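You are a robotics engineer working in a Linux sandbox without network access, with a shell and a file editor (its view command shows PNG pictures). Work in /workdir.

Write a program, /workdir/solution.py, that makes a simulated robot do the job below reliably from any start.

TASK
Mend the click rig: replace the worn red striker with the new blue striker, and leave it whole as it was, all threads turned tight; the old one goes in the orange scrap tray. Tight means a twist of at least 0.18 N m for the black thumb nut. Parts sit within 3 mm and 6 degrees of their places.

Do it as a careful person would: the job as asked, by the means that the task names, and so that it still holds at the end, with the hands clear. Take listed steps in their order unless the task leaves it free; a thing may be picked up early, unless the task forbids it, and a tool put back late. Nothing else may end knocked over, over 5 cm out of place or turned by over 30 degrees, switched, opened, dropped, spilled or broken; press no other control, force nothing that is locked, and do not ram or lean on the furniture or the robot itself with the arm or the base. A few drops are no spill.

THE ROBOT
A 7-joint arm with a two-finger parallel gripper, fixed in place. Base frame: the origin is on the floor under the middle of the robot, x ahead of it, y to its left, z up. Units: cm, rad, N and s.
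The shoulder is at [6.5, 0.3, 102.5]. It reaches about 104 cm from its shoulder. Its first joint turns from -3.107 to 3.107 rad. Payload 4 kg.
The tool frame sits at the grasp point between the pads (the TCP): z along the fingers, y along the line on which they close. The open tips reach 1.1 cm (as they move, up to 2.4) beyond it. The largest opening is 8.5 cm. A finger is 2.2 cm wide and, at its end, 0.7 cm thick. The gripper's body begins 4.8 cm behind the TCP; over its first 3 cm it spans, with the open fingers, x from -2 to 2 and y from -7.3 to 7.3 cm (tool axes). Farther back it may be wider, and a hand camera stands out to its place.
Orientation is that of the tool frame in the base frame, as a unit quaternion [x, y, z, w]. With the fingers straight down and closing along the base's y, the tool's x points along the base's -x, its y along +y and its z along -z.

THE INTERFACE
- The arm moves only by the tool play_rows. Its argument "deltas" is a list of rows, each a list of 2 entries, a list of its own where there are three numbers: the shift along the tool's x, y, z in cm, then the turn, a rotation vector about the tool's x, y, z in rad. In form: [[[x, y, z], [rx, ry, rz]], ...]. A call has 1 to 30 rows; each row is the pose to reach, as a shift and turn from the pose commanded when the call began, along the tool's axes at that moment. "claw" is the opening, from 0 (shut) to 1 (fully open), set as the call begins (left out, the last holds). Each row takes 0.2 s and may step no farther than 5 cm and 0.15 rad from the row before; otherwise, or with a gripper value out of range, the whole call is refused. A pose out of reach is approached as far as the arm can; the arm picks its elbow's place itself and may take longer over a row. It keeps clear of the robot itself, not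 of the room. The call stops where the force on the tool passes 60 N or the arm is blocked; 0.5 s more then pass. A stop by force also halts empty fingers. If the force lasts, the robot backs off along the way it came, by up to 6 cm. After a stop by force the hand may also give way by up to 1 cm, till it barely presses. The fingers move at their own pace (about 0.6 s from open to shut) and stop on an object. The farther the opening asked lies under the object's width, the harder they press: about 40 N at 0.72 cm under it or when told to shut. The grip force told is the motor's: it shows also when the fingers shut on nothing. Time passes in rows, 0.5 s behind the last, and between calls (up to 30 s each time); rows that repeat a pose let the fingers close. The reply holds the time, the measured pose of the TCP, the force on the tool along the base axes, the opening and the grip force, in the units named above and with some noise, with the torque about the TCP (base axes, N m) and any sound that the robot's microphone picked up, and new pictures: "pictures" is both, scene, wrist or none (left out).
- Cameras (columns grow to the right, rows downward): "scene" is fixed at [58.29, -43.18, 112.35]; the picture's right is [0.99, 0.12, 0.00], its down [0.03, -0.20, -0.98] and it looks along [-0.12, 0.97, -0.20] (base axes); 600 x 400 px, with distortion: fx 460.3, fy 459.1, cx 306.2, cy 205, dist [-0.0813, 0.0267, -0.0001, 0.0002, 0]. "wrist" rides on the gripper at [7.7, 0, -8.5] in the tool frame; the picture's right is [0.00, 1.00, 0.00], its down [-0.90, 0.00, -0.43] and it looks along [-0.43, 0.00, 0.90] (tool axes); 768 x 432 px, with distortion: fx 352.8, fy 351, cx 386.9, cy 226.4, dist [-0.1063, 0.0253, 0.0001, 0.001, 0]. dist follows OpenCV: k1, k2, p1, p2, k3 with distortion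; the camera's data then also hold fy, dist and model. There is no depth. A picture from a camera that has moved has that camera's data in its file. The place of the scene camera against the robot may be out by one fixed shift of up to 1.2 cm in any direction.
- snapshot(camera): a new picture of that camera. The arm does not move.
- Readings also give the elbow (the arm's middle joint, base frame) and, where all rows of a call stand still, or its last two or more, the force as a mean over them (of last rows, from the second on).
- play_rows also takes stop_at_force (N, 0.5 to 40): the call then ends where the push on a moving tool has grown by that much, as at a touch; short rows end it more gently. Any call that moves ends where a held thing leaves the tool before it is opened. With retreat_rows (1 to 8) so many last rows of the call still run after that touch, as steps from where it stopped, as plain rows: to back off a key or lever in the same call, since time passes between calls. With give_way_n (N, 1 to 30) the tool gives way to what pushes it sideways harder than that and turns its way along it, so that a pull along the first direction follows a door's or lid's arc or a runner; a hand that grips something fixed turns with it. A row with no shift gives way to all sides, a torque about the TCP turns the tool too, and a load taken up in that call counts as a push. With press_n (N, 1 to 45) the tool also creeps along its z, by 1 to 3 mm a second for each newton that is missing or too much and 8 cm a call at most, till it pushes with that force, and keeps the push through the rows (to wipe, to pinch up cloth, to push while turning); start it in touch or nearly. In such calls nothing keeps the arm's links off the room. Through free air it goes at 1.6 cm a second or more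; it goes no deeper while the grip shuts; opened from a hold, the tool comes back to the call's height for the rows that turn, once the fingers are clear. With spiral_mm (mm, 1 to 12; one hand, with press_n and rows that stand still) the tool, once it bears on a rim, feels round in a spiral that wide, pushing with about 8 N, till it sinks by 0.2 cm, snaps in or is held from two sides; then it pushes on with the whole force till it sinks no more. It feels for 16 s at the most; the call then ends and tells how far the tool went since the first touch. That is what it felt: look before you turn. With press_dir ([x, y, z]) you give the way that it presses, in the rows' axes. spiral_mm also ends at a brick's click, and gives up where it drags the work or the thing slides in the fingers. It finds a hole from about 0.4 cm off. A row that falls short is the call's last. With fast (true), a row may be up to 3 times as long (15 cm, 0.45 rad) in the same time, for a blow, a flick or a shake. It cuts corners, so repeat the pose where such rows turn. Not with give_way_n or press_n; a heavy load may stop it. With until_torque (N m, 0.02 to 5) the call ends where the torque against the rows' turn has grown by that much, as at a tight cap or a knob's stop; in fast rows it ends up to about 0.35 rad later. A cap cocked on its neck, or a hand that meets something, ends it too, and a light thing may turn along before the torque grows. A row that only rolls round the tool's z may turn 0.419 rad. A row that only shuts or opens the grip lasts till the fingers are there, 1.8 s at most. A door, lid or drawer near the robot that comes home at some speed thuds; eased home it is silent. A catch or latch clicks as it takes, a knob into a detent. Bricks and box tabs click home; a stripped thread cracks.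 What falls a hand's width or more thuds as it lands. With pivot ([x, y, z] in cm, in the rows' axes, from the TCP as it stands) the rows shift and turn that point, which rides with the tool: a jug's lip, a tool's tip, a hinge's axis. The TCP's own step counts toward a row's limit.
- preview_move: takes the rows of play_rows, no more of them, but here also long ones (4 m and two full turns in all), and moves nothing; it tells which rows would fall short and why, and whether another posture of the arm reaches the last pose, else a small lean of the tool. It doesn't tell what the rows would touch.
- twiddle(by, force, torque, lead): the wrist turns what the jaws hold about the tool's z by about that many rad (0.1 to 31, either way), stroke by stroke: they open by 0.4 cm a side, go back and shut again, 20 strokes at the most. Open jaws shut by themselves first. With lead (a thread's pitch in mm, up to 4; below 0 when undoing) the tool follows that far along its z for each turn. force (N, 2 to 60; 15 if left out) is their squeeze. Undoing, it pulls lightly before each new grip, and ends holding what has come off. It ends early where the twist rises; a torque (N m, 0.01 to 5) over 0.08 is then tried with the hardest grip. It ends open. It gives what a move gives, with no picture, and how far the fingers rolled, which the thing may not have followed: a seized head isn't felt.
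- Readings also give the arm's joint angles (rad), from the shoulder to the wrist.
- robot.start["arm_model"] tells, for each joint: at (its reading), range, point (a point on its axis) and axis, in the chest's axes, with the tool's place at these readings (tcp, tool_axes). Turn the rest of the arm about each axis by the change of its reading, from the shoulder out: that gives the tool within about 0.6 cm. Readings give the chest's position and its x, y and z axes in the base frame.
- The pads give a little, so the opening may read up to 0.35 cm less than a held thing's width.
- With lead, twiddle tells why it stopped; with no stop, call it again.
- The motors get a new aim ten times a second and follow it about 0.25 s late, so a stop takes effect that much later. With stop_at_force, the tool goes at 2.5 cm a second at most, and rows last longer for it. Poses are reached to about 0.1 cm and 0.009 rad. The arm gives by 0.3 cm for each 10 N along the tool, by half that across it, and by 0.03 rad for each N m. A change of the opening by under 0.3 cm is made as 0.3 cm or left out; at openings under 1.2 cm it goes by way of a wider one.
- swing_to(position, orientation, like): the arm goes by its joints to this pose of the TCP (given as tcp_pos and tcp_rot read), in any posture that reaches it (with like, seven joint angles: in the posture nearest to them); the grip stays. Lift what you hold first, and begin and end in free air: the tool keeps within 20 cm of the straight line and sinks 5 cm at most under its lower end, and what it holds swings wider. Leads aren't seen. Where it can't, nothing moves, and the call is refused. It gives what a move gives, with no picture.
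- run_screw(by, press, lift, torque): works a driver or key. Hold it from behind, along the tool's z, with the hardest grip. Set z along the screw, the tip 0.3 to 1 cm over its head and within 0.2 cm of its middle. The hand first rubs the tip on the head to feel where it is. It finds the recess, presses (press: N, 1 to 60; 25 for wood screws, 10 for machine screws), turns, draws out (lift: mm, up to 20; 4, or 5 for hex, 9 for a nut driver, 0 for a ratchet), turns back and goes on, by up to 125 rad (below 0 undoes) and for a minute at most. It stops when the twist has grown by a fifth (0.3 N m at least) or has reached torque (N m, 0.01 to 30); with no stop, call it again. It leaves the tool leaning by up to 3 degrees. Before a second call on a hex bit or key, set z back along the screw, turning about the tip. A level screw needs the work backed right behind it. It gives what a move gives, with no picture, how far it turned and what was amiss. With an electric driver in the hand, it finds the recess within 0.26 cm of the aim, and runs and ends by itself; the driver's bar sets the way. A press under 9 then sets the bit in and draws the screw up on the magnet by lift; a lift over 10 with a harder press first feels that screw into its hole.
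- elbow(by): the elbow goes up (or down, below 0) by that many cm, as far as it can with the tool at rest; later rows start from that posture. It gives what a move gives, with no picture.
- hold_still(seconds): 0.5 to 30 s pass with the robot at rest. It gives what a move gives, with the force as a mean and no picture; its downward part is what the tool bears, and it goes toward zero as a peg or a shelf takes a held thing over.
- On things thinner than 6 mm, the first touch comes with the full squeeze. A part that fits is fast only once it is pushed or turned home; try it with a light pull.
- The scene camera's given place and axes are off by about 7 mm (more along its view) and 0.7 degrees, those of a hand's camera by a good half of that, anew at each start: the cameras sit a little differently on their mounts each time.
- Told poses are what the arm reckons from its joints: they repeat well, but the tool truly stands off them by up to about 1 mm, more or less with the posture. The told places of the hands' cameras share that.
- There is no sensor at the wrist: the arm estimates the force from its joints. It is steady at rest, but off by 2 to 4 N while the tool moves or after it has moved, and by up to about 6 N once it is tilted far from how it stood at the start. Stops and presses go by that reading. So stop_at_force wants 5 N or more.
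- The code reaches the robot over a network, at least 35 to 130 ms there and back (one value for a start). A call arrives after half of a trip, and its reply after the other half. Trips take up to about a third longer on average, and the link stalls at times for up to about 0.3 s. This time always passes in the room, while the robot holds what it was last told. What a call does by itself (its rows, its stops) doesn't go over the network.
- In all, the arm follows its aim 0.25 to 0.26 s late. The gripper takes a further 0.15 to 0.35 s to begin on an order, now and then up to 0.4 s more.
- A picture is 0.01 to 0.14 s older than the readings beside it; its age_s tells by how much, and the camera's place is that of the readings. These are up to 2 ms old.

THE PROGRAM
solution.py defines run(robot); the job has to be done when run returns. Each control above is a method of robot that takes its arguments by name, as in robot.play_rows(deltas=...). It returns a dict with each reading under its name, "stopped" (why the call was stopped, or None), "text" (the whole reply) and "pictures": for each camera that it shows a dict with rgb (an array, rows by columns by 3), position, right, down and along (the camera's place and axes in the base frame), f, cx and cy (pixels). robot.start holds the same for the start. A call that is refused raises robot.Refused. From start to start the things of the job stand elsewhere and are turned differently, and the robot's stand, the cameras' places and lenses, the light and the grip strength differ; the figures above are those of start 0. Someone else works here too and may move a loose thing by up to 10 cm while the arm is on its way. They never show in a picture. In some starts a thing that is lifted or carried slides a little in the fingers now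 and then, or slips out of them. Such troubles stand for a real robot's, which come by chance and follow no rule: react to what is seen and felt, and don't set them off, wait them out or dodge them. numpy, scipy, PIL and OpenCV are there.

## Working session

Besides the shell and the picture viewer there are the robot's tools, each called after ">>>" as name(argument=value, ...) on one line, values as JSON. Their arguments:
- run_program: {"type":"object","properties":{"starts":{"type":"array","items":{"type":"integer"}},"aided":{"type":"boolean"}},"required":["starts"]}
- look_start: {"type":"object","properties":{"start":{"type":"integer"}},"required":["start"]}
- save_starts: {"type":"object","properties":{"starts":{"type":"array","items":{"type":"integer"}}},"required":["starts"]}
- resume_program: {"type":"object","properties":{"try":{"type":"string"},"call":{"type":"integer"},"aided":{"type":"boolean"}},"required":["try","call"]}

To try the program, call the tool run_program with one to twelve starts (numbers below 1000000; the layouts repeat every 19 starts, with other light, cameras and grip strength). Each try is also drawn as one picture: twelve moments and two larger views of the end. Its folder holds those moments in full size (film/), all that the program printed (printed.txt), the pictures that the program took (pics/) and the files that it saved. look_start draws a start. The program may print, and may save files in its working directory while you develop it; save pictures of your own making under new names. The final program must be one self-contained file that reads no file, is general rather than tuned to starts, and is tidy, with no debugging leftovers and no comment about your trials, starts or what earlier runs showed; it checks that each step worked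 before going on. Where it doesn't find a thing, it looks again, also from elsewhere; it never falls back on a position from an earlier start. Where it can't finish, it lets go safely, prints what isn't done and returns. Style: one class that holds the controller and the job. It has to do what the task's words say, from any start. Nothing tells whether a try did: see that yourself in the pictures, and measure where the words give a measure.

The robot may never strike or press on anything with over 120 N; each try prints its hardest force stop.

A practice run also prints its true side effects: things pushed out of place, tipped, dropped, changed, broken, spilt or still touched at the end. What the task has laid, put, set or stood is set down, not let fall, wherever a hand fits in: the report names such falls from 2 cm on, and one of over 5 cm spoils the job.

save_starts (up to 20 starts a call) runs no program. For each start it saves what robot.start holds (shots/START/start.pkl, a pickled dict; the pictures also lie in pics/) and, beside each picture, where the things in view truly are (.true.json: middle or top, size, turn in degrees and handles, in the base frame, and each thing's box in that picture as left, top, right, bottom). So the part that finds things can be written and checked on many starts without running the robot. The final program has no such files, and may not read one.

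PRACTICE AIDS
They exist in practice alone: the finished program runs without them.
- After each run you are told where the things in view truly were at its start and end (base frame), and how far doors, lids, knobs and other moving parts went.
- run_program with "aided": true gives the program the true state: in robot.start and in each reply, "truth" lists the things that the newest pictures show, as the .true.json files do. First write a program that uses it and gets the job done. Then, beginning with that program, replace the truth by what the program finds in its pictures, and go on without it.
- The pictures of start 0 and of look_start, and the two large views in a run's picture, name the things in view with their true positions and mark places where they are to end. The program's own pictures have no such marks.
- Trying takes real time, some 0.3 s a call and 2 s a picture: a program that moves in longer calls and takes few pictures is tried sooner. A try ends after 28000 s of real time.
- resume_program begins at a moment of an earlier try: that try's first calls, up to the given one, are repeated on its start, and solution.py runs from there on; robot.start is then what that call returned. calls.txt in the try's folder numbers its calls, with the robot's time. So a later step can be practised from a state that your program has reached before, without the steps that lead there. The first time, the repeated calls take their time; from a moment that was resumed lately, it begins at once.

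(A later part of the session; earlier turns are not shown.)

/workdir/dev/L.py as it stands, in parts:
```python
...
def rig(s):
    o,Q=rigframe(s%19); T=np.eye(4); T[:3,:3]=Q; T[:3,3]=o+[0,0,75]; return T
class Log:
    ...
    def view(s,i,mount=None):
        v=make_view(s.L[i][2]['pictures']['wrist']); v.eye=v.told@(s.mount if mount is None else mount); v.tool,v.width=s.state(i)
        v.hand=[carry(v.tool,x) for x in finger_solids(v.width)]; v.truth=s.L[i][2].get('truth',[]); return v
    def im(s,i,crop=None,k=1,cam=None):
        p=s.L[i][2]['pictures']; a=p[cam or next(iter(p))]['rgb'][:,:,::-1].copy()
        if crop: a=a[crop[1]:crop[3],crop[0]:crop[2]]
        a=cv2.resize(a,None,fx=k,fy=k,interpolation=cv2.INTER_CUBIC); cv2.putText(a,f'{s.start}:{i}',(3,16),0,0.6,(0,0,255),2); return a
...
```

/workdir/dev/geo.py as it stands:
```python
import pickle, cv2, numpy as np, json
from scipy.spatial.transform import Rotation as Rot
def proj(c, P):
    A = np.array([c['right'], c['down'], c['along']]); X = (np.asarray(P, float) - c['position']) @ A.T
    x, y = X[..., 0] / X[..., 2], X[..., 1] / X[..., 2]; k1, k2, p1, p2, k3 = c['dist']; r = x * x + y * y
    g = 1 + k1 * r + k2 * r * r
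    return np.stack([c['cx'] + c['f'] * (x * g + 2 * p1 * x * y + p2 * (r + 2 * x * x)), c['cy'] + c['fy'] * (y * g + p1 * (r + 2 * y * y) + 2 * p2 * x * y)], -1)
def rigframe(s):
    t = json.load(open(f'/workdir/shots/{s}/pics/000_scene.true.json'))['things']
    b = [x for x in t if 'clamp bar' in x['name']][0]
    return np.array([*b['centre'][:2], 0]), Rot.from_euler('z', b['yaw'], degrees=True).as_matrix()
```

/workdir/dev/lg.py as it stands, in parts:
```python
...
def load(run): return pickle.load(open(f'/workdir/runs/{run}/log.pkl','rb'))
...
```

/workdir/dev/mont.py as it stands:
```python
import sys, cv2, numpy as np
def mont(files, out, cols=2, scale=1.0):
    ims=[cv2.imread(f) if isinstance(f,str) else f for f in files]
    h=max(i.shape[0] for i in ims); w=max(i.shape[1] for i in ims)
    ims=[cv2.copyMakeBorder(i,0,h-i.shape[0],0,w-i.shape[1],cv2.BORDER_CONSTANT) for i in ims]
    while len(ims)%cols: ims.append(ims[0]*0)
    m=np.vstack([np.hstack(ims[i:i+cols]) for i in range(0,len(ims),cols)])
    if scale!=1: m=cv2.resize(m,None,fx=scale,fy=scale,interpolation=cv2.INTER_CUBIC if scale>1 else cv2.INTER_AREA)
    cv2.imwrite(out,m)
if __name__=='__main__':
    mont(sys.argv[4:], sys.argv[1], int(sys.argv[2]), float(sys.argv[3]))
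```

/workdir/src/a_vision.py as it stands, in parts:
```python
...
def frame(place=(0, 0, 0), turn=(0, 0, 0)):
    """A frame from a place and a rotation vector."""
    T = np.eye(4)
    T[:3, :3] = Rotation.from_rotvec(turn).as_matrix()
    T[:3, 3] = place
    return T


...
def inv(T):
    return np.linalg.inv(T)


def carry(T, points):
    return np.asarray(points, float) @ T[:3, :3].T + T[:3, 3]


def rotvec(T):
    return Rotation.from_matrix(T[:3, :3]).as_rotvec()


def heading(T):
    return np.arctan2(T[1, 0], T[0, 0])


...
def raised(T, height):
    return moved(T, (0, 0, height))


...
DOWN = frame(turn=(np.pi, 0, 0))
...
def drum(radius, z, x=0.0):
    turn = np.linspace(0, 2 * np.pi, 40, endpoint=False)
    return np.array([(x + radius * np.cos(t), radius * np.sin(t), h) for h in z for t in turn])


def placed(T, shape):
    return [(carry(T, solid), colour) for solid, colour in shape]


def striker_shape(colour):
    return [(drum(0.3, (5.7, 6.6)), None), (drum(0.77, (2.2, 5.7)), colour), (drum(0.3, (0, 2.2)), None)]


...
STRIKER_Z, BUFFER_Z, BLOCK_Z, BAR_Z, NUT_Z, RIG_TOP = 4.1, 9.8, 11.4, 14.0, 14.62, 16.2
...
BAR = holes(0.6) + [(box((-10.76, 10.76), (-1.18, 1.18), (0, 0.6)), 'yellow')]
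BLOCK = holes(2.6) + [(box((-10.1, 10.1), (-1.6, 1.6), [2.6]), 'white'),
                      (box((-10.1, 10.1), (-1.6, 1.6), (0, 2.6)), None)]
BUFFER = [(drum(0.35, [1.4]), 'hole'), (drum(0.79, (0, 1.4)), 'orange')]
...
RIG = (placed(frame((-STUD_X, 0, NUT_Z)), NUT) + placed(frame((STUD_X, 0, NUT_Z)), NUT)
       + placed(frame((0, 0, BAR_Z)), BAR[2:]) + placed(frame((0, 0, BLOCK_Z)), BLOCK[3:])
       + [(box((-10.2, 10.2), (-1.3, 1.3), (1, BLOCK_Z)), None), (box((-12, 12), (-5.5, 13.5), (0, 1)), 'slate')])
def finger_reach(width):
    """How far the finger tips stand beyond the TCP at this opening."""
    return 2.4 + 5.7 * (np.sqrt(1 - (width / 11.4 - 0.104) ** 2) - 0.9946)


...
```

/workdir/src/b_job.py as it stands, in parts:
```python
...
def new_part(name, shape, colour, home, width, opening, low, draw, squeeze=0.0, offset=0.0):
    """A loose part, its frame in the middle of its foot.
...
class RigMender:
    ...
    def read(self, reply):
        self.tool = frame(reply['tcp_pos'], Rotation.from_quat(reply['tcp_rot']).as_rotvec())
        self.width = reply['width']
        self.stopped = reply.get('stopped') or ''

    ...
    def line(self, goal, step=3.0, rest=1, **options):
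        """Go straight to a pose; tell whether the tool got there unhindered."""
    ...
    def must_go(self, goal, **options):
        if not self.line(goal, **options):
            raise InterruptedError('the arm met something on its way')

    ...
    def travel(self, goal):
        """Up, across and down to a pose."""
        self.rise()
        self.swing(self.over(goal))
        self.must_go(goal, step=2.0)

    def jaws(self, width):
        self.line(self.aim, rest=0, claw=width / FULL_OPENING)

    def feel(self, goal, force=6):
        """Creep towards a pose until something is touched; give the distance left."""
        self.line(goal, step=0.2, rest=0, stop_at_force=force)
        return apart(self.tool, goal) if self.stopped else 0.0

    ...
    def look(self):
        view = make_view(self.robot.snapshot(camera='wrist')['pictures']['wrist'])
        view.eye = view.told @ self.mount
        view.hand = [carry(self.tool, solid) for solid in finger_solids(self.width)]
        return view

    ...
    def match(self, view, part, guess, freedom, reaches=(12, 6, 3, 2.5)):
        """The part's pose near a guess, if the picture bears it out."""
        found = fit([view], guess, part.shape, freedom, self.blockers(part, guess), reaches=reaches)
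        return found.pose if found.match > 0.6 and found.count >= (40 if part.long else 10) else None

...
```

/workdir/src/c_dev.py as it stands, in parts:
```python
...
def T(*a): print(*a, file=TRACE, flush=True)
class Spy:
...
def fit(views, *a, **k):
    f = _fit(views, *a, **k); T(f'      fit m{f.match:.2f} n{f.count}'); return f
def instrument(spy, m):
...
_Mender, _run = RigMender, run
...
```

```bash
cd /workdir; cat > /tmp/a.py <<'E'
exec(open('/workdir/dev/L.py').read())
import glob
for run in sorted(glob.glob('runs/011_*')):
    l=Log(run.split('/')[1])
    out=[]
    for i,(n,kw,r) in enumerate(l.L):
        if n=='play_rows' and kw.get('claw') is not None and abs(kw['claw']*8.5-1.25)<0.01: out.append((i,r['width'],r['finger_force'],l.L[i+2][2]['width'],l.L[i+2][2]['finger_force']))
    print(run,out)
l=Log('011_start104')
for i in (211,213,218,219,162,87): print(i,l.L[i][2]['width'],l.L[i][2]['finger_force'])
print(l.L[217][2]['truth'][:3]); print(l.L[219][2]['text'])
print({k:v for k,v in l.L[217][2]['pictures']['wrist'].items() if k!='rgb'})
E
python3 /tmp/a.py; sed -n 208,216p runs/011_start104/calls.txt | cut -c1-150; grep -n -A22 'seat buffer' runs/011_start128/trace.txt | head -40 | cut -c1-220 | grep -v 'fit m'
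```

```text
runs/011_start100 [(142, 1.61, 13.2, 1.61, 13.2)]
runs/011_start104 [(138, 1.6, 10.4, 1.6, 10.7), (211, 1.45, 6.7, 1.45, 6.0)]
runs/011_start105 []
runs/011_start109 [(140, 1.6, 14.2, 1.6, 14.3), (213, 1.44, 6.8, 1.44, 7.0)]
runs/011_start115 [(138, 1.61, 10.6, 1.61, 11.0), (211, 1.48, 7.1, 1.48, 6.7)]
runs/011_start118 [(142, 1.59, 9.2, 1.59, 9.5)]
runs/011_start122 [(138, 1.6, 17.2, 1.6, 16.8), (211, 1.48, 7.8, 1.48, 8.6)]
runs/011_start128 [(138, 1.6, 17.1, 1.6, 17.5), (215, 1.35, 7.1, 1.35, 6.9)]
211 1.45 6.7
213 1.45 6.0
218 1.45 6.0
219 1.6 10.3
162 1.6 35.9
87 2.4 35.4
[{'name': 'new blue striker', 'centre': [52.2, 31.2, 82.4], 'size': [1.6, 1.6, 6.6], 'yaw': -45.0, 'tilt': 0, 'foot_top_z': [79.1, 85.7]}, {'name': 'blue striker', 'centre': [54.5, 28.9, 82.4], 'size': [1.6, 1.6, 6.6], 'yaw': -45.0, 'tilt': 0, 'foot_top_z': [79.1, 85.7]}, {'name': 'orange buffer', 'centre': [52.3, 31.1, 89.0], 'size': [1.6, 1.6, 1.4], 'yaw': -45.0, 'tilt': 0, 'foot_top_z': [88.2, 89.7]}]
time: 725.3
tcp_pos: [52.25, 31.19, 87.26]
tcp_rot: [0.925, -0.381, 0.001, 0.002]
force: [1.0, 0.4, 0.7]
torque: [-0.07, 0.18, 0.19]
width: 1.6
finger_force: 10.3
joint angles: [0.599, 0.74, 0.01, 1.34, -0.003, 1.063, -1.372]
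elbow: [29.7, 15.52, 133.5]
joints allow a turn about the tool's z of: [2.269, -5.061]
chest position: [0.01, -0.0, 102.49]
chest axes: [[1.0, 0.0, 0.0], [0.0, 1.0, 0.0], [0.0, 0.0, 1.0]]
stopped in row 11: the force on the tool changed by as much as was asked; the commanded pose now lies on the row's line, as far along as the tool got
{'position': array([57.63, 25.81, 99.23]), 'right': array([-0.7 , -0.71,  0.  ]), 'down': array([-0.64,  0.64,  0.43]), 'along': array([-0.31,  0.3 , -0.9 ]), 'f': 352.8, 'cx': 386.9, 'cy': 226.4, 'fy': 351.0, 'dist': array([-0.11,  0.03,  0.  ,  0.  ,  0.  ]), 'model': 'radial', 'age_s': 0.093}
208 707.8 s snapshot
209 709.1 s play_rows
210 711.5 s play_rows
211 712.6 s play_rows
212 712.7 s snapshot
213 714.1 s play_rows
214 716.3 s play_rows
215 718.5 s swing_to
216 720.1 s play_rows
347:--- seat buffer
348-[219] swing t=723.4 [-1.57  0.06 22.73] y-0.1 w=1.35 Fz=-0.7  
349-[220] play_ t=725.0 [-1.64  0.   15.84] y-0.1 w=1.35 Fz=2.7  
350-[221] snap wrist
352-    grip [0.01 0.   2.66] p-0.2 err [-0.07  0.04 -0.02] tilt 0 seen [0.13 0.   2.67] p0.2
353-[222] play_ t=727.1 [-1.67 -0.01 13.98] y-0.1 w=1.35 Fz=2.4  
354-[223] play_ t=729.9 [-1.61  0.01 12.13] y-0.1 w=1.45 Fz=4.3 stop_at_force=6.00 
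355-[224] snap wrist
357-    grip [0.01 0.   2.66] p-0.2 err [ 1.16 -0.04 -0.73] tilt 50 seen None
358-[225] play_ t=732.6 [-1.61 -0.01 15.22] y-0.1 w=1.45 Fz=-1.7  
359-[226] snap wrist
361-    grip [0.01 0.   2.66] p-0.2 err [ 1.16  0.04 -0.64] tilt 50 seen None
362-[227] play_ t=734.6 [-1.61 -0.04 13.95] y-0.1 w=1.45 Fz=1.4  
363-[228] play_ t=737.2 [-1.61  0.01 12.13] y-0.1 w=1.45 Fz=4.9 stop_at_force=6.00 
364-[229] snap wrist
366-    grip [0.01 0.   2.66] p-0.2 err [ 1.06  0.06 -0.73] tilt 50 seen None
367-[230] play_ t=739.9 [-1.59  0.02 15.2 ] y-0.1 w=1.45 Fz=-2.7  
368-[231] snap wrist
```

```bash
cd /workdir; cat > dev/exp.py <<'E'
"""usage: exp.py RUN body.py  -> builds solution.py that runs body(m, spy) with RUN's calibration"""
import sys,pickle,base64,numpy as np
L,cal=pickle.load(open(f'/workdir/runs/{sys.argv[1]}/log.pkl','rb'))[:2]
s=L[0][2]
arm={k:np.array(v).tolist() for k,v in s['arm_model'].items() if not isinstance(v,str)}
src=''.join(open(f'/workdir/src/{f}').read() for f in ('a_vision.py','b_job.py','c_dev.py'))
src+=f'''
ARM={arm!r}; CAL={[c.tolist() for c in cal]!r}
{open(sys.argv[2]).read()}
def run(robot):
    robot.start['arm_model']=ARM
    spy=Spy(robot); m=spy.m=_Mender(spy); instrument(spy,m); m.rig,m.mount=(np.array(c) for c in CAL)
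    try: body(m,spy)
    except Exception: T(traceback.format_exc())
    pickle.dump((spy.log,(m.rig,m.mount)),open('log.pkl','wb'))
'''
open('/workdir/solution.py','w').write(src)
E
cat > dev/x1.py <<'E'
def body(m,spy):
    at=lambda x,z: m.rig@frame((x,0,z))
    b=new_part('buffer', BUFFER, 'orange', at(-1.6, BUFFER_Z), 1.55, 3.4, 0.25, 0.9)
    grip=frame((0.01,0,2.66))@DOWN
    def tr():
        m.look()
        for t in spy.truth:
            c=carry(inv(m.rig),t['centre']) if 'centre' in t else None
            if c is not None and abs(c[0]+1.6)<2 and abs(c[1])<2 and c[2]>6: T('   ',t['name'],c,'tilt',t['tilt'],'inhand',carry(inv(m.tool),t['centre']))
        T('    ff',spy.log[-2][2]['finger_force'])
    m.travel(raised(b.home,3.4)@inv(grip)); tr()
    for sq in (0.9,0.0):
        m.jaws(sq); tr()
        for dx,dy in ((0.15,0),(-0.2,0),(0,0.2)):
            T('=====',sq,dx,dy)
            p=b.home@frame((dx,dy,0))@inv(grip)
            m.must_go(raised(p,1.5),step=0.4,rest=2)
            m.feel(raised(p,-0.4),5); tr()
            if m.tool[2,3]>p[2,3]+0.3:
                m.line(m.aim,rest=2,press_n=6,spiral_mm=3); tr()
            m.must_go(raised(m.aim,p[2,3]+2-m.tool[2,3]),step=0.4)
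E
python3 dev/exp.py 011_start128 dev/x1.py; sed -n 214,220p runs/011_start128/calls.txt
```

```text
214 716.4 s play_rows
215 717.6 s play_rows
216 717.7 s snapshot
217 719.1 s play_rows
218 721.2 s play_rows
219 723.4 s swing_to
220 725.0 s play_rows
```

>>> resume_program(try="011_start128", call=218, aided=true)

```text
start 128: the program ran to its end; ended at 827 s after 39 calls; force stops 0; side effects: rig buffer is still touched; picture: runs/012_start128/film.png
truly, at the start (base frame, cm): new blue striker middle [58.0, -33.5, 79.0], turned -90.0 degrees; blue striker middle [54.0, -13.1, 82.4], turned -90.0 degrees; orange buffer middle [54.0, -9.9, 85.5], turned -90.0 degrees; orange buffer middle [54.0, -13.1, 85.5], turned -90.0 degrees; white coil block middle [54.0, -11.5, 87.7], turned -90.0 degrees; yellow clamp bar middle [54.0, -11.5, 89.3], turned -90.0 degrees; black thumb nut middle [54.0, -2.7, 90.4], turned -90.0 degrees; black thumb nut middle [54.0, -20.3, 90.4], turned -90.0 degrees; worn red striker middle [54.0, -9.9, 82.4], turned -90.0 degrees; orange scrap tray top [53.4, 6.4, 75.4], turned -16.0 degrees; left mouse button middle [55.7, -13.3, 78.9], turned to -0.0 degrees (shut 0.0, open 1.0); right mouse button middle [55.7, -9.7, 78.9], turned to -0.0 degrees (shut 0.0, open 1.0); finished mouse middle [58.4, -11.5, 78.1], turned -90.0 degrees; white palm cover middle [62.2, -11.5, 78.6], turned -90.0 degrees; orange scrap tray middle [53.4, 6.4, 76.2], turned -16.0 degrees
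truly, at the end (base frame, cm): new blue striker middle [54.0, -9.9, 82.4], turned -63.0 degrees; blue striker middle [54.0, -13.1, 82.4], turned -90.0 degrees; orange buffer middle [54.2, -9.6, 87.7], turned -112.0 degrees; orange buffer middle [54.0, -13.1, 85.5], turned -90.0 degrees; white coil block middle [42.5, -11.4, 76.3], turned -90.0 degrees; yellow clamp bar middle [35.5, -11.3, 75.3], turned -91.0 degrees; black thumb nut middle [42.3, -29.4, 75.8], turned 90.0 degrees; black thumb nut middle [35.3, -32.4, 75.8], turned 89.0 degrees; worn red striker middle [53.6, 7.8, 76.2], turned 26.0 degrees; orange scrap tray top [53.4, 6.3, 75.4], turned -16.0 degrees; yellow speed button middle [57.4, -11.5, 79.6], slid to -0.0 (shut 0.0, open 0.1); right mouse button middle [55.7, -9.7, 78.9], turned to -0.0 degrees (shut 0.0, open 1.0); scroll wheel middle [54.9, -11.5, 78.6], turned to -0.0 degrees (shut 0.0, open 360.0); left mouse button middle [55.7, -13.3, 78.9], turned to -0.0 degrees (shut 0.0, open 1.0); frosted light guide middle [59.4, -11.5, 79.0], turned -90.0 degrees; yellow thumb button middle [57.1, -14.6, 78.4], slid to -0.0 (shut 0.0, open 0.1)
truly, parts that move: left mouse button turns from 0 (shut) to 1 (open) degrees: -0 at the start, -0 to -0 on the way, -0 at the end; right mouse button turns from 0 (shut) to 1 (open) degrees: -0 at the start, -0 to -0 on the way, -0 at the end; yellow speed button slides from 0 (shut) to 1 (open) mm: -0 at the start, -0 to -0 on the way, -0 at the end; scroll wheel turns from 0 (shut) to 360 (open) degrees: -0 at the start, -0 to -0 on the way, -0 at the end; yellow thumb button slides from 0 (shut) to 1 (open) mm: -0 at the start, -0 to -0 on the way, -0 at the end
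```

```bash
cd /workdir; cut -c1-330 runs/012_start128/trace.txt | grep -v 'snap' | grep -v 'blue striker' 
```

```text
[1] swing t=723.4 [-1.56  0.02 22.72] y-0.1 w=1.35 Fz=-0.7  
[2] play_ t=725.0 [-1.6  -0.01 15.83] y-0.1 w=1.35 Fz=2.5  
    orange buffer [-1.45 -0.04 13.9 ] tilt 0 inhand [0.15 0.03 1.93]
    ff 6.8
[4] play_ t=726.6 [-1.6  -0.01 15.85] y-0.1 w=1.25 Fz=2.5 claw=0.11 
    orange buffer [-1.45 -0.04 13.9 ] tilt 0 inhand [0.14 0.03 1.95]
    ff 18.4
===== 0.9 0.15 0
[6] play_ t=728.6 [-1.46 -0.04 13.93] y-0.1 w=1.25 Fz=1.8  
[7] play_ t=730.5 [-1.44 -0.02 13.31] y-0.1 w=1.25 Fz=2.0 stop_at_force=5.00 stopped in row 6 TOUCH
    orange buffer [-1.35 -0.04 11.4 ] tilt 1 inhand [0.09 0.02 1.91]
    ff 18.3
[9] play_ t=747.7 [-1.54  0.1  13.33] y-0.4 w=1.25 Fz=7.1 press_n=6.00 spiral_mm=3.00 the tool went since the first touch: [0.08, 0.1, 0.02]
    orange buffer [-1.45  0.06 11.4 ] tilt 0 inhand [0.08 0.04 1.93]
    ff 18.9
[11] play_ t=749.2 [-1.62  0.06 14.07] y-0.1 w=1.25 Fz=-1.6  
===== 0.9 -0.2 0
[12] play_ t=750.6 [-1.86 -0.04 13.56] y0.5 w=1.25 Fz=2.2  
[13] play_ t=752.9 [-1.85  0.02 12.47] y0.4 w=1.48 Fz=2.7 stop_at_force=5.00 stopped in row 9 TOUCH
    orange buffer [-1.75 -0.04 10.5 ] tilt 0 inhand [0.1  0.05 1.97]
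    ff 27.3
[15] play_ t=754.7 [-1.85 -0.06 14.46] y0.4 w=1.48 Fz=-2.3  
===== 0.9 0 0.2
[16] play_ t=756.1 [-1.68  0.18 13.98] y0.4 w=1.48 Fz=0.1  
[17] play_ t=757.9 [-1.69  0.18 13.32] y0.4 w=1.48 Fz=2.1 stop_at_force=5.00 stopped in row 6 TOUCH
    orange buffer [-1.55  0.16 11.4 ] tilt 1 inhand [0.15 0.01 1.92]
    ff 27.1
[19] play_ t=775.2 [-1.9   0.37 13.34] y-0.5 w=1.48 Fz=8.0 press_n=6.00 spiral_mm=3.00 the tool went since the first touch: [0.14, 0.23, 0.05]
    orange buffer [-1.85  0.36 11.4 ] tilt 1 inhand [0.06 0.01 1.94]
    ff 27.3
[21] play_ t=776.6 [-1.98  0.32 14.13] y0.4 w=1.48 Fz=-1.3  
[22] play_ t=777.4 [-1.99  0.31 14.11] y0.4 w=1.48 Fz=-1.3 claw=0.00 
    orange buffer [-1.85  0.26 12.2 ] tilt 0 inhand [0.15 0.04 1.91]
    ff 27.7
===== 0.0 0.15 0
[24] play_ t=778.9 [-1.59 -0.07 13.59] y0.9 w=1.48 Fz=1.0  
[25] play_ t=780.4 [-1.6  -0.02 13.32] y0.9 w=1.48 Fz=1.7 stop_at_force=5.00 stopped in row 5 TOUCH
    orange buffer [-1.45 -0.04 11.4 ] tilt 1 inhand [0.16 0.01 1.92]
    ff 26.8
[27] play_ t=797.8 [-1.38  0.02 13.31] y-0.1 w=1.48 Fz=4.0 press_n=6.00 spiral_mm=3.00 the tool went since the first touch: [0.0, -0.2, 0.02]
    orange buffer [-1.25 -0.04 11.4 ] tilt 1 inhand [0.14 0.05 1.91]
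    ff 27.8
[29] play_ t=799.3 [-1.25 -0.12 14.23] y0.9 w=1.48 Fz=-1.1  
===== 0.0 -0.2 0
[30] play_ t=800.7 [-1.72 -0.12 13.7 ] y0.9 w=1.48 Fz=1.6  
[31] play_ t=803.0 [-1.75 -0.15 12.47] y0.9 w=1.48 Fz=2.1 stop_at_force=5.00 stopped in row 9 TOUCH
    orange buffer [-1.65 -0.14 10.5 ] tilt 0 inhand [ 0.09 -0.01  1.97]
    ff 27.4
[33] play_ t=804.9 [-1.77 -0.19 14.44] y0.9 w=1.48 Fz=-1.2  
===== 0.0 0 0.2
[34] play_ t=806.3 [-1.48  0.06 13.94] y0.9 w=1.48 Fz=1.7  
[35] play_ t=808.1 [-1.5   0.04 13.31] y0.9 w=1.48 Fz=2.7 stop_at_force=5.00 stopped in row 6 TOUCH
    orange buffer [-1.35  0.06 11.4 ] tilt 0 inhand [ 0.14 -0.02  1.91]
    ff 27.3
[37] play_ t=825.4 [-1.64  0.2  13.34] y0.2 w=1.48 Fz=7.2 press_n=6.00 spiral_mm=3.00 the tool went since the first touch: [0.11, 0.18, 0.03]
    orange buffer [-1.55  0.16 11.4 ] tilt 0 inhand [0.07 0.04 1.94]
    ff 27.2
[39] play_ t=826.9 [-1.74  0.15 14.09] y1.0 w=1.48 Fz=-1.1  
```

```bash
cd /workdir; cat > /tmp/a.py <<'E'
exec(open('/workdir/dev/L.py').read())
import glob,re
cal={}
for run in sorted(glob.glob('runs/011_*')):
    l=Log(run.split('/')[1]); tr=open(run+'/trace.txt').read()
    ex=[int(x) for x in re.findall(r'--- find thumb nut\n(?:.*\n)*?\[(\d+)\] snap',tr)[:2]]
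    ex+= [i for i in l.snaps if i>ex[0]][:1]
    base=l.snaps[:4]
    print(run,base,ex,'old yaw err %.2f'%np.degrees(heading(inv(l.true)@l.rig)),(inv(l.true)@l.rig)[:3,3],l.mount[:3,3],rotvec(l.mount)*1000)
    for pr in (0.02,0.006):
        vs=[l.view(i) for i in base+ex]
        f=fit(vs,l.rig,RIG,(1,1,0,0,0,0.05),(),(1,1,1,pr,pr,pr),(12,6,3,2.5)); M=l.mount@f.mount
        print('      ',pr,'yaw err %.2f'%np.degrees(heading(inv(l.true)@f.pose)),(inv(l.true)@f.pose)[:3,3],M[:3,3],rotvec(M)*1000,'m%.2f'%f.match)
        if pr==0.02: cal[l.start]=(f.pose,M)
pickle.dump(cal,open('/tmp/cal.pkl','wb'))
E
python3 /tmp/a.py
```

```text
runs/011_start100 [4, 7, 10, 13] [28, 58, 32] old yaw err 0.53 [ 0.1  -0.04  0.06] [-0.04 -0.05  0.08] [  8.09   5.28 -16.91]
       0.02 yaw err -0.12 [ 0.11 -0.05  0.06] [ 0.07 -0.05  0.08] [ 7.81  0.55 -6.55] m0.93
       0.006 yaw err -0.12 [ 0.11 -0.05  0.06] [ 0.07 -0.05  0.08] [ 7.81  0.58 -6.61] m0.93
runs/011_start104 [4, 7, 10, 13] [28, 54, 32] old yaw err 0.07 [-0.01 -0.09 -0.13] [ 0.4  -0.17  0.37] [ 1.71 -0.91  1.98]
       0.02 yaw err -0.02 [-0.01 -0.09 -0.13] [ 0.42 -0.21  0.4 ] [ 0.55 -1.7   3.23] m0.91
       0.006 yaw err -0.02 [-0.01 -0.09 -0.13] [ 0.42 -0.21  0.4 ] [ 0.56 -1.7   3.23] m0.91
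runs/011_start105 [4, 7, 10, 13] [28, 34, 34] old yaw err 1.31 [-0.08 -0.    0.03] [-0.26  0.39 -0.19] [  4.42  11.13 -15.52]
       0.02 yaw err 0.09 [-0.07 -0.    0.03] [-0.05  0.41 -0.2 ] [4.93 2.42 3.91] m0.82
       0.006 yaw err 0.09 [-0.07 -0.    0.03] [-0.05  0.41 -0.2 ] [4.93 2.51 3.73] m0.82
runs/011_start109 [4, 7, 10, 13] [28, 56, 32] old yaw err 0.35 [-0.05 -0.    0.01] [-0.08 -0.06 -0.38] [-1.17 -4.96 -2.64]
       0.02 yaw err 0.05 [-0.05 -0.    0.01] [-0.02 -0.05 -0.37] [-0.48 -7.28  2.18] m0.94
       0.006 yaw err 0.05 [-0.05 -0.    0.01] [-0.02 -0.05 -0.37] [-0.48 -7.28  2.17] m0.94
runs/011_start115 [4, 7, 10, 13] [28, 54, 32] old yaw err 0.47 [-0.02  0.07  0.01] [-0.07  0.05 -0.12] [-2.28  4.27 -7.12]
       0.02 yaw err -0.06 [-0.01  0.08  0.01] [ 0.02  0.06 -0.12] [-2.    0.53  1.39] m0.95
       0.006 yaw err -0.06 [-0.01  0.08  0.01] [ 0.02  0.06 -0.12] [-2.    0.54  1.36] m0.95
runs/011_start118 [4, 7, 10, 13] [28, 58, 32] old yaw err 0.78 [-0.02 -0.01 -0.04] [ 0.14 -0.21  0.11] [ 10.3    3.61 -11.83]
       0.02 yaw err 0.01 [-0.01 -0.01 -0.04] [ 0.27 -0.21  0.12] [10.47 -1.93  0.59] m0.94
       0.006 yaw err 0.01 [-0.01 -0.01 -0.04] [ 0.27 -0.21  0.12] [10.47 -1.9   0.51] m0.94
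runs/011_start122 [4, 7, 10, 13] [28, 54, 32] old yaw err -0.01 [ 0.05 -0.05 -0.02] [-0.49 -0.24 -0.18] [ 3.18  2.33 -1.04]
       0.02 yaw err -0.05 [ 0.06 -0.04 -0.02] [-0.47 -0.23 -0.18] [ 3.43  1.91 -0.66] m0.93
       0.006 yaw err -0.05 [ 0.06 -0.04 -0.02] [-0.47 -0.23 -0.18] [ 3.43  1.92 -0.66] m0.93
runs/011_start128 [4, 7, 10, 13] [28, 54, 32] old yaw err -0.59 [0.05 0.02 0.  ] [ 0.38 -0.17  0.09] [ 2.96 -2.86  8.34]
       0.02 yaw err -0.04 [0.04 0.02 0.  ] [ 0.27 -0.19  0.1 ] [ 2.67  1.78 -0.06] m0.95
       0.006 yaw err -0.04 [0.04 0.02 0.  ] [ 0.27 -0.19  0.1 ] [ 2.67  1.77 -0.03] m0.95
```

```bash
cd /workdir; cat > dev/hand.py <<'E'
exec(open('/workdir/dev/L.py').read())
import glob,re
cal=pickle.load(open('/tmp/cal.pkl','rb'))
def cases():
    for run in sorted(glob.glob('runs/011_*')):
        l=Log(run.split('/')[1]); l.rig,l.mount=cal[l.start]; name=None; step=None
        for line in open(run+'/trace.txt'):
            m=re.match(r'--- (pick|park|seat) (.*)',line)
            if m: step,name=m.groups()
            m=re.match(r'\[(\d+)\] snap',line)
            if m: i=int(m.group(1))
            m=re.match(r'    grip \[(.*?)\] p(\S+)',line)
            if m:
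                g=np.array(m.group(1).split(),float); v=l.view(i)
                k=name.split()[-1]; h={'nut':0.78,'bar':0.3,'block':1.3,'buffer':0.7,'striker':3.3}[k]
                c=[carry(inv(v.tool),np.array(t['centre'])+l.rig[:3,3]-l.true[:3,3])+(0,0,h) for t in v.truth if 'centre' in t and k in t['name']]
                c=min(c,key=lambda c:np.linalg.norm(c-g)) if c else None
                yield l,i,step,name,g,c,v
E
cat > /tmp/a.py <<'E'
exec(open('/workdir/dev/hand.py').read())
ims={}
for l,i,step,name,g,c,v in cases():
    k=name.split()[-1]
    if k in('nut','buffer') and l.start in (104,122,128,115):
        ims.setdefault(k,{}).setdefault(l.start,[]).append(l.im(i,(327,120,447,270),2))
rows=[]
for s,a in ims['nut'].items(): rows+= [a[k] for k in (0,1,4,5,6) if k<len(a)]+[a[0]*0]*(5-len([k for k in (0,1,4,5,6) if k<len(a)]))
mont(rows,'/workdir/v/a.png',5)
E
python3 /tmp/a.py
```

```text
(no output)
```

View /workdir/v/a.png

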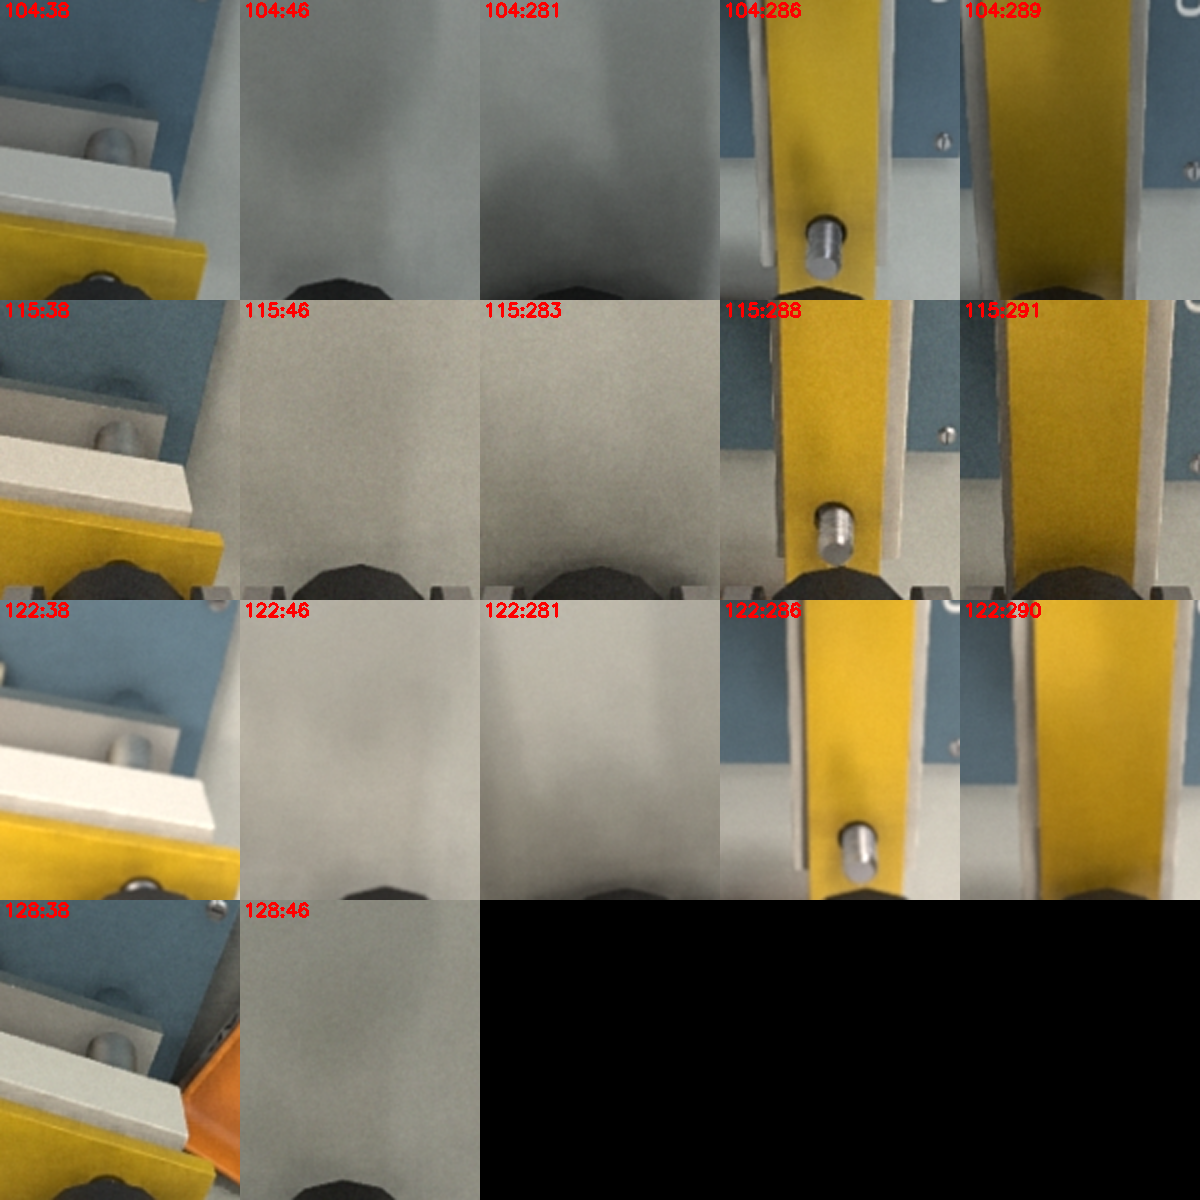

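```bash
cd /workdir; cat > /tmp/a.py <<'E'
exec(open('/workdir/dev/hand.py').read())
ims={}
for l,i,step,name,g,c,v in cases():
    k=name.split()[-1]
    if k in('nut','buffer','striker') and l.start in (104,122,115) and step=='seat':
        im=np.clip(v.rgb[240:390,317:457,::-1]/255,0,1)**0.6*255
        im=cv2.resize(im.astype(np.uint8),None,fx=1.6,fy=1.6,interpolation=cv2.INTER_CUBIC); cv2.putText(im,f'{l.start}:{i}',(3,16),0,0.6,(0,0,255),2)
        ims.setdefault(l.start,{}).setdefault(k,[]).append(im)
rows=[]
for s,a in ims.items(): rows+=[a['nut'][0],a['nut'][2],a['buffer'][0],a['buffer'][1],a['striker'][0]]
mont(rows,'/workdir/v/a.png',5)
E
python3 /tmp/a.py
```

```text
(no output)
```

View /workdir/v/a.png

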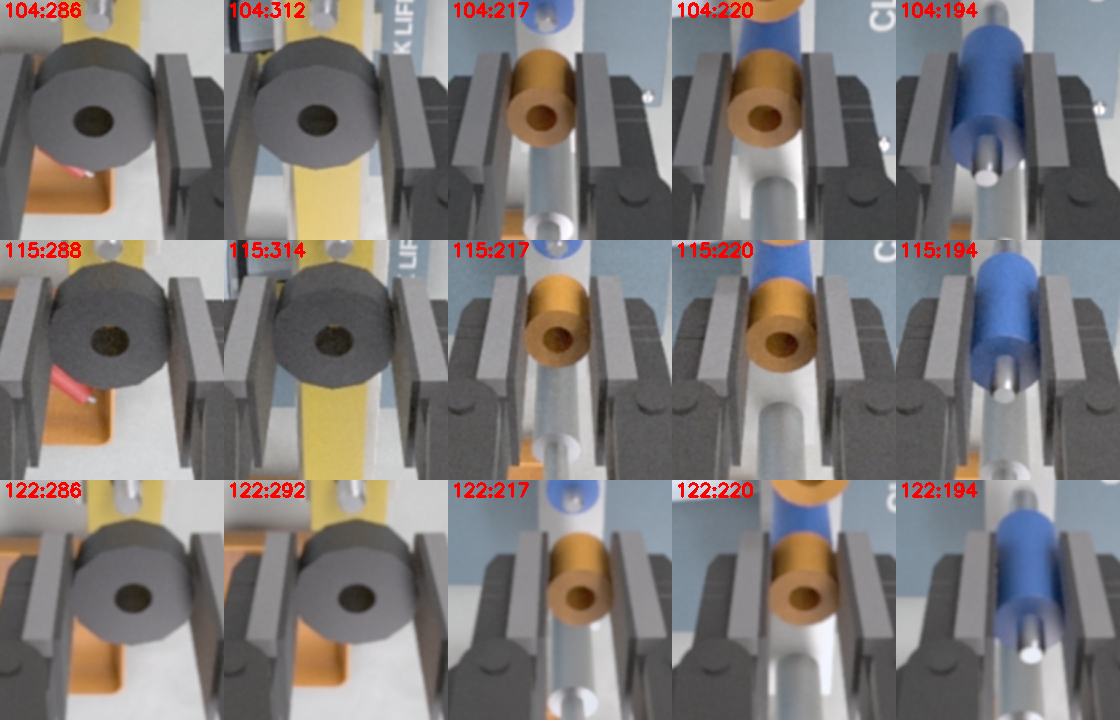

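```bash
cd /workdir; cat > /tmp/a.py <<'E'
exec(open('/workdir/dev/hand.py').read())
NUT2=[(drum(0.42,[1.56]),'hole'),(drum(1.37,(0.35,1.56)),'black')]
SH={'nut':NUT2,'buffer':BUFFER,'bar':BAR,'block':BLOCK}
res={}
for l,i,step,name,g,c,v in cases():
    k=name.split()[-1]
    if step=='pick' or c is None: continue
    sh=SH.get(k) or striker_shape('blue' if 'new' in name else 'red')
    G=frame((g[0],0,g[2]))@DOWN; mid=frame((0,0,finger_reach(v.width)-0.7)); o=[]
    for fr in ((0.3,0.05,0,0,0,0.01*(k in('bar','block'))),(0.3,0.05,0.3,0,0.03*(k in('bar','block','striker')),0.01*(k in('bar','block')))):
        f=fit([v],v.tool@mid,placed(inv(mid)@G,sh),fr,reaches=(12,6,3,2.5)); H=inv(v.tool)@f.pose@inv(mid)@G
        o+=[*(H[:3,3]-c),f.match,np.degrees(np.arctan2(-H[0,2],-H[2,2]))]
    res.setdefault(k+' '+step,[]).append([l.start,i,*(g-c)[[0,2]],*o])
for k,a in res.items():
    a=np.array(a); print(k,len(a),' deadreck x z | xonly x y z m p| free x y z m p'); print('  med',np.median(a[:,2:],0)); print('  mad',np.median(abs(a[:,2:]-np.median(a[:,2:],0)),0)*1.48)
    for r in a:
        if abs(r[4])>0.12 or r[7]<0.7 or abs(r[3])>0.2: print('     ',r)
E
python3 /tmp/a.py
```

```text
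nut park 17  deadreck x z | xonly x y z m p| free x y z m p
  med [-0.06 -0.15  0.07 -0.02 -0.15  0.65  0.   -0.2  -0.02  0.21  1.    0.  ]
  mad [0.07 0.18 0.13 0.03 0.18 0.13 0.   0.06 0.04 0.03 0.   0.  ]
      [104.    46.    -0.01  -0.35   0.07   0.    -0.35   0.32   0.    -0.27  -0.04   0.18   1.     0.  ]
      [104.    72.    -0.07  -0.05  -0.03  -0.07  -0.05   0.66   0.    -0.27  -0.08   0.21   1.     0.  ]
      [109.    48.     0.11  -0.23   0.26  -0.02  -0.23   0.62  -0.    -0.09  -0.02   0.18   1.    -0.  ]
      [109.    74.     0.02  -0.37   0.34  -0.01  -0.37   0.46   0.    -0.12  -0.02   0.19   0.98   0.  ]
      [109.   325.    -0.43   0.51  -0.43  -0.07   0.51   0.85  -0.    -0.27  -0.06   0.3    0.94  -0.  ]
      [115.    46.    -0.03  -0.17   0.09   0.05  -0.17   0.56   0.    -0.2    0.04   0.18   1.     0.  ]
      [118.    50.    -0.05  -0.24   0.16   0.05  -0.24   0.62  -0.    -0.2    0.04   0.17   0.98  -0.  ]
      [118.    76.    -0.11  -0.25   0.15   0.01  -0.25   0.6    0.    -0.24  -0.     0.2    0.98   0.  ]
      [122.    46.    -0.07  -0.02   0.03  -0.05  -0.02   0.66   0.    -0.19  -0.04   0.24   1.     0.  ]
      [122.    72.    -0.06  -0.15   0.1   -0.02  -0.15   0.65   0.    -0.2   -0.01   0.21   1.     0.  ]
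      [122.   310.    -0.4    0.44  -0.38  -0.01   0.44   0.98  -0.    -0.33  -0.01   0.37   0.98  -0.  ]
      [122.   357.    -0.53   0.53  -0.45  -0.04   0.53   0.92  -0.    -0.33  -0.04   0.36   1.    -0.  ]
      [128.    46.    -0.06  -0.26   0.18  -0.02  -0.26   0.51  -0.    -0.2   -0.04   0.19   1.    -0.  ]
      [128.    72.    -0.07  -0.15   0.15   0.02  -0.15   0.62   0.    -0.17   0.01   0.23   1.     0.  ]
bar park 7  deadreck x z | xonly x y z m p| free x y z m p
  med [-0.01 -0.02 -0.04  0.01 -0.02  0.86 -0.   -0.03  0.    0.06  0.86  0.39]
  mad [0.01 0.03 0.05 0.04 0.03 0.04 0.   0.05 0.04 0.03 0.03 0.37]
      [122.    96.    -0.01  -0.27   0.03  -0.05  -0.27   0.72   0.     0.05  -0.06  -0.     0.72   1.96]
block park 7  deadreck x z | xonly x y z m p| free x y z m p
  med [-0.01  0.02 -0.04 -0.01  0.02  0.64  0.   -0.02 -0.02  0.26  0.97  0.41]
  mad [0.02 0.02 0.02 0.06 0.02 0.05 0.   0.03 0.06 0.07 0.03 0.15]
      [100.   124.    -0.09   0.03  -0.1   -0.03   0.03   0.7   -0.    -0.11  -0.04   0.15   0.99  -0.34]
      [104.   120.    -0.02   0.    -0.08  -0.06   0.     0.6    0.    -0.06  -0.11   0.26   0.94   0.3 ]
      [109.   122.    -0.08   0.25  -0.04  -0.01   0.25   0.91  -0.    -0.    -0.02   0.36   0.96   0.83]
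      [115.   120.    -0.01  -0.01  -0.03   0.05  -0.01   0.63  -0.    -0.02   0.02   0.21   0.97  -0.02]
      [118.   124.    -0.     0.02  -0.03   0.06   0.02   0.64   0.    -0.01   0.     0.3    0.98   0.45]
      [122.   120.    -0.01  -0.02  -0.04  -0.04  -0.02   0.69   0.    -0.03  -0.06   0.19   0.92   0.41]
      [128.   120.     0.07   0.02  -0.01   0.09   0.02   0.62   0.     0.01   0.04   0.28   0.99   0.43]
buffer park 8  deadreck x z | xonly x y z m p| free x y z m p
  med [ 0.    0.09  0.03 -0.04  0.09  1.   -0.    0.08 -0.04 -0.02  1.   -0.  ]
  mad [0.04 0.06 0.04 0.03 0.06 0.   0.   0.05 0.03 0.03 0.   0.  ]
      [128.   243.     1.09   0.71   0.74   0.03   0.71   0.12  -0.     0.89   0.04   0.52   0.12  -0.  ]
striker seat 10  deadreck x z | xonly x y z m p| free x y z m p
  med [-0.01 -0.03 -0.   -0.03 -0.03  0.44  0.   -0.01 -0.03 -0.01  0.44 -0.05]
  mad [0.02 0.04 0.01 0.02 0.04 0.55 0.   0.02 0.02 0.03 0.55 0.06]
      [104.   197.     0.01  -0.11   0.07  -0.06  -0.11   0.    -0.     0.06  -0.06  -0.05   0.06  -0.03]
      [109.   199.     0.01  -0.     0.11  -0.04  -0.     0.06   0.     0.04  -0.04   0.02   0.    -0.01]
      [115.   197.    -0.01  -0.02   0.02   0.01  -0.02   0.12  -0.     0.     0.01  -0.     0.12  -0.  ]
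      [122.   197.    -0.04  -0.02  -0.    -0.03  -0.02   0.     0.    -0.    -0.03   0.01   0.    -0.02]
      [128.   197.    -0.02   0.02  -0.01  -0.02   0.02   0.12   0.    -0.01  -0.02   0.03   0.12  -0.  ]
buffer seat 14  deadreck x z | xonly x y z m p| free x y z m p
  med [ 0.03  0.11  0.02 -0.03  0.11  1.    0.    0.09 -0.03  0.07  0.97  0.  ]
  mad [0.18 0.17 0.16 0.03 0.17 0.   0.   0.22 0.03 0.22 0.04 0.  ]
      [115.   220.    -0.     0.22  -0.16  -0.02   0.22   1.    -0.     0.03  -0.03  -0.02   1.    -0.  ]
      [128.   224.     1.11   0.73   1.09   0.05   0.73   0.06  -0.     1.1    0.05   0.71   0.09  -0.  ]
      [128.   226.     1.11   0.64   0.72  -0.01   0.64   0.12   0.     0.89  -0.01   0.43   0.12   0.  ]
      [128.   229.     1.01   0.73   0.99  -0.05   0.73   0.06   0.     1.24  -0.04   0.9    0.21   0.  ]
      [128.   231.     1.03   0.66   0.64   0.05   0.66   0.12   0.     0.81   0.05   0.46   0.12   0.  ]
      [128.   234.     1.07   0.74   1.06  -0.04   0.74   0.09   0.     1.06  -0.04   0.74   0.06   0.  ]
block seat 8  deadreck x z | xonly x y z m p| free x y z m p
  med [-0.05  0.   -0.06 -0.02  0.    0.69 -0.   -0.05 -0.03  0.15  0.83 -0.  ]
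  mad [0.05 0.03 0.01 0.03 0.03 0.02 0.   0.04 0.04 0.03 0.11 0.33]
      [104.   240.    -0.09  -0.    -0.06  -0.02  -0.     0.66  -0.    -0.06  -0.06   0.17   0.89  -0.03]
      [109.   242.    -0.05  -0.04  -0.06  -0.02  -0.04   0.56  -0.    -0.02   0.05   0.33   0.92   0.89]
      [109.   245.     0.01   0.02  -0.06   0.04   0.02   0.7    0.    -0.04   0.04   0.16   0.78   0.27]
      [115.   240.    -0.06   0.01  -0.07   0.06   0.01   0.68   0.    -0.08   0.04   0.14   0.91  -0.17]
      [115.   244.     0.01  -0.04  -0.04   0.01  -0.04   0.69   0.     0.01  -0.01   0.09   0.75   1.17]
      [122.   243.    -0.12   0.03  -0.06  -0.05   0.03   0.59  -0.    -0.07  -0.06   0.12   0.73  -0.27]
bar seat 8  deadreck x z | xonly x y z m p| free x y z m p
  med [-0.01 -0.   -0.01 -0.03 -0.    0.91 -0.   -0.01 -0.03  0.02  0.92  0.33]
  mad [0.04 0.03 0.02 0.05 0.03 0.04 0.   0.03 0.05 0.05 0.03 0.28]
nut seat 34  deadreck x z | xonly x y z m p| free x y z m p
  med [-0.33  0.3  -0.28 -0.01  0.3   0.81 -0.   -0.23 -0.01  0.27  0.98 -0.  ]
  mad [0.35 0.36 0.27 0.02 0.36 0.12 0.   0.09 0.02 0.06 0.03 0.  ]
      [109.   301.    -0.01  -0.     0.08  -0.01  -0.     0.67  -0.    -0.15  -0.01   0.26   1.    -0.  ]
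      [109.   305.    -0.39   0.37  -0.33   0.     0.37   0.82  -0.    -0.22   0.     0.24   0.89  -0.  ]
      [109.   307.    -0.47   0.54  -0.39   0.     0.54   0.95  -0.    -0.26   0.01   0.37   1.    -0.  ]
      [109.   311.    -0.46   0.44  -0.39  -0.     0.44   0.8    0.    -0.27  -0.     0.29   0.87   0.  ]
      [109.   313.    -0.41   0.54  -0.36   0.01   0.54   0.85  -0.    -0.23   0.01   0.36   1.    -0.  ]
      [109.   317.    -0.44   0.5   -0.46  -0.01   0.5    0.76  -0.    -0.29  -0.     0.31   0.85  -0.  ]
      [115.   314.     0.04  -0.04   0.04  -0.05  -0.04   0.62   0.    -0.2   -0.04   0.25   0.95   0.  ]
      [122.   286.    -0.01  -0.01   0.02  -0.01  -0.01   0.7    0.    -0.22  -0.01   0.27   1.     0.  ]
      [122.   290.    -0.4    0.27  -0.26   0.02   0.27   0.95  -0.    -0.26   0.02   0.27   0.95  -0.  ]
      [122.   292.    -0.3    0.33  -0.3   -0.03   0.33   1.    -0.    -0.25  -0.03   0.26   1.    -0.  ]
      [122.   296.    -0.35   0.35  -0.32   0.02   0.35   0.96  -0.    -0.29   0.02   0.31   0.98  -0.  ]
      [122.   298.    -0.36   0.38  -0.31  -0.01   0.38   0.98  -0.    -0.29  -0.01   0.35   1.    -0.  ]
      [122.   302.    -0.37   0.36  -0.36   0.03   0.36   0.96   0.    -0.29   0.03   0.28   0.96   0.  ]
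      [122.   337.    -0.45   0.37  -0.36   0.01   0.37   0.96   0.    -0.28   0.     0.28   0.98   0.  ]
      [122.   339.    -0.44   0.58  -0.4   -0.01   0.58   0.87  -0.    -0.24  -0.01   0.36   1.    -0.  ]
      [122.   343.    -0.51   0.51  -0.46   0.01   0.51   0.93   0.    -0.32   0.     0.34   0.98   0.  ]
      [122.   345.    -0.53   0.52  -0.44  -0.04   0.52   0.96   0.    -0.31  -0.05   0.36   1.     0.  ]
      [122.   349.    -0.53   0.48  -0.44   0.02   0.48   0.94  -0.    -0.33   0.02   0.34   0.98  -0.  ]
      [122.   384.    -0.48   0.46  -0.45   0.03   0.46   0.96   0.    -0.33   0.02   0.3    1.     0.  ]
      [122.   386.    -0.58   0.56  -0.45   0.01   0.56   0.88   0.    -0.32   0.     0.38   1.     0.  ]
      [122.   389.    -0.54   0.58  -0.41  -0.01   0.58   0.92  -0.    -0.26  -0.02   0.38   1.    -0.  ]
```

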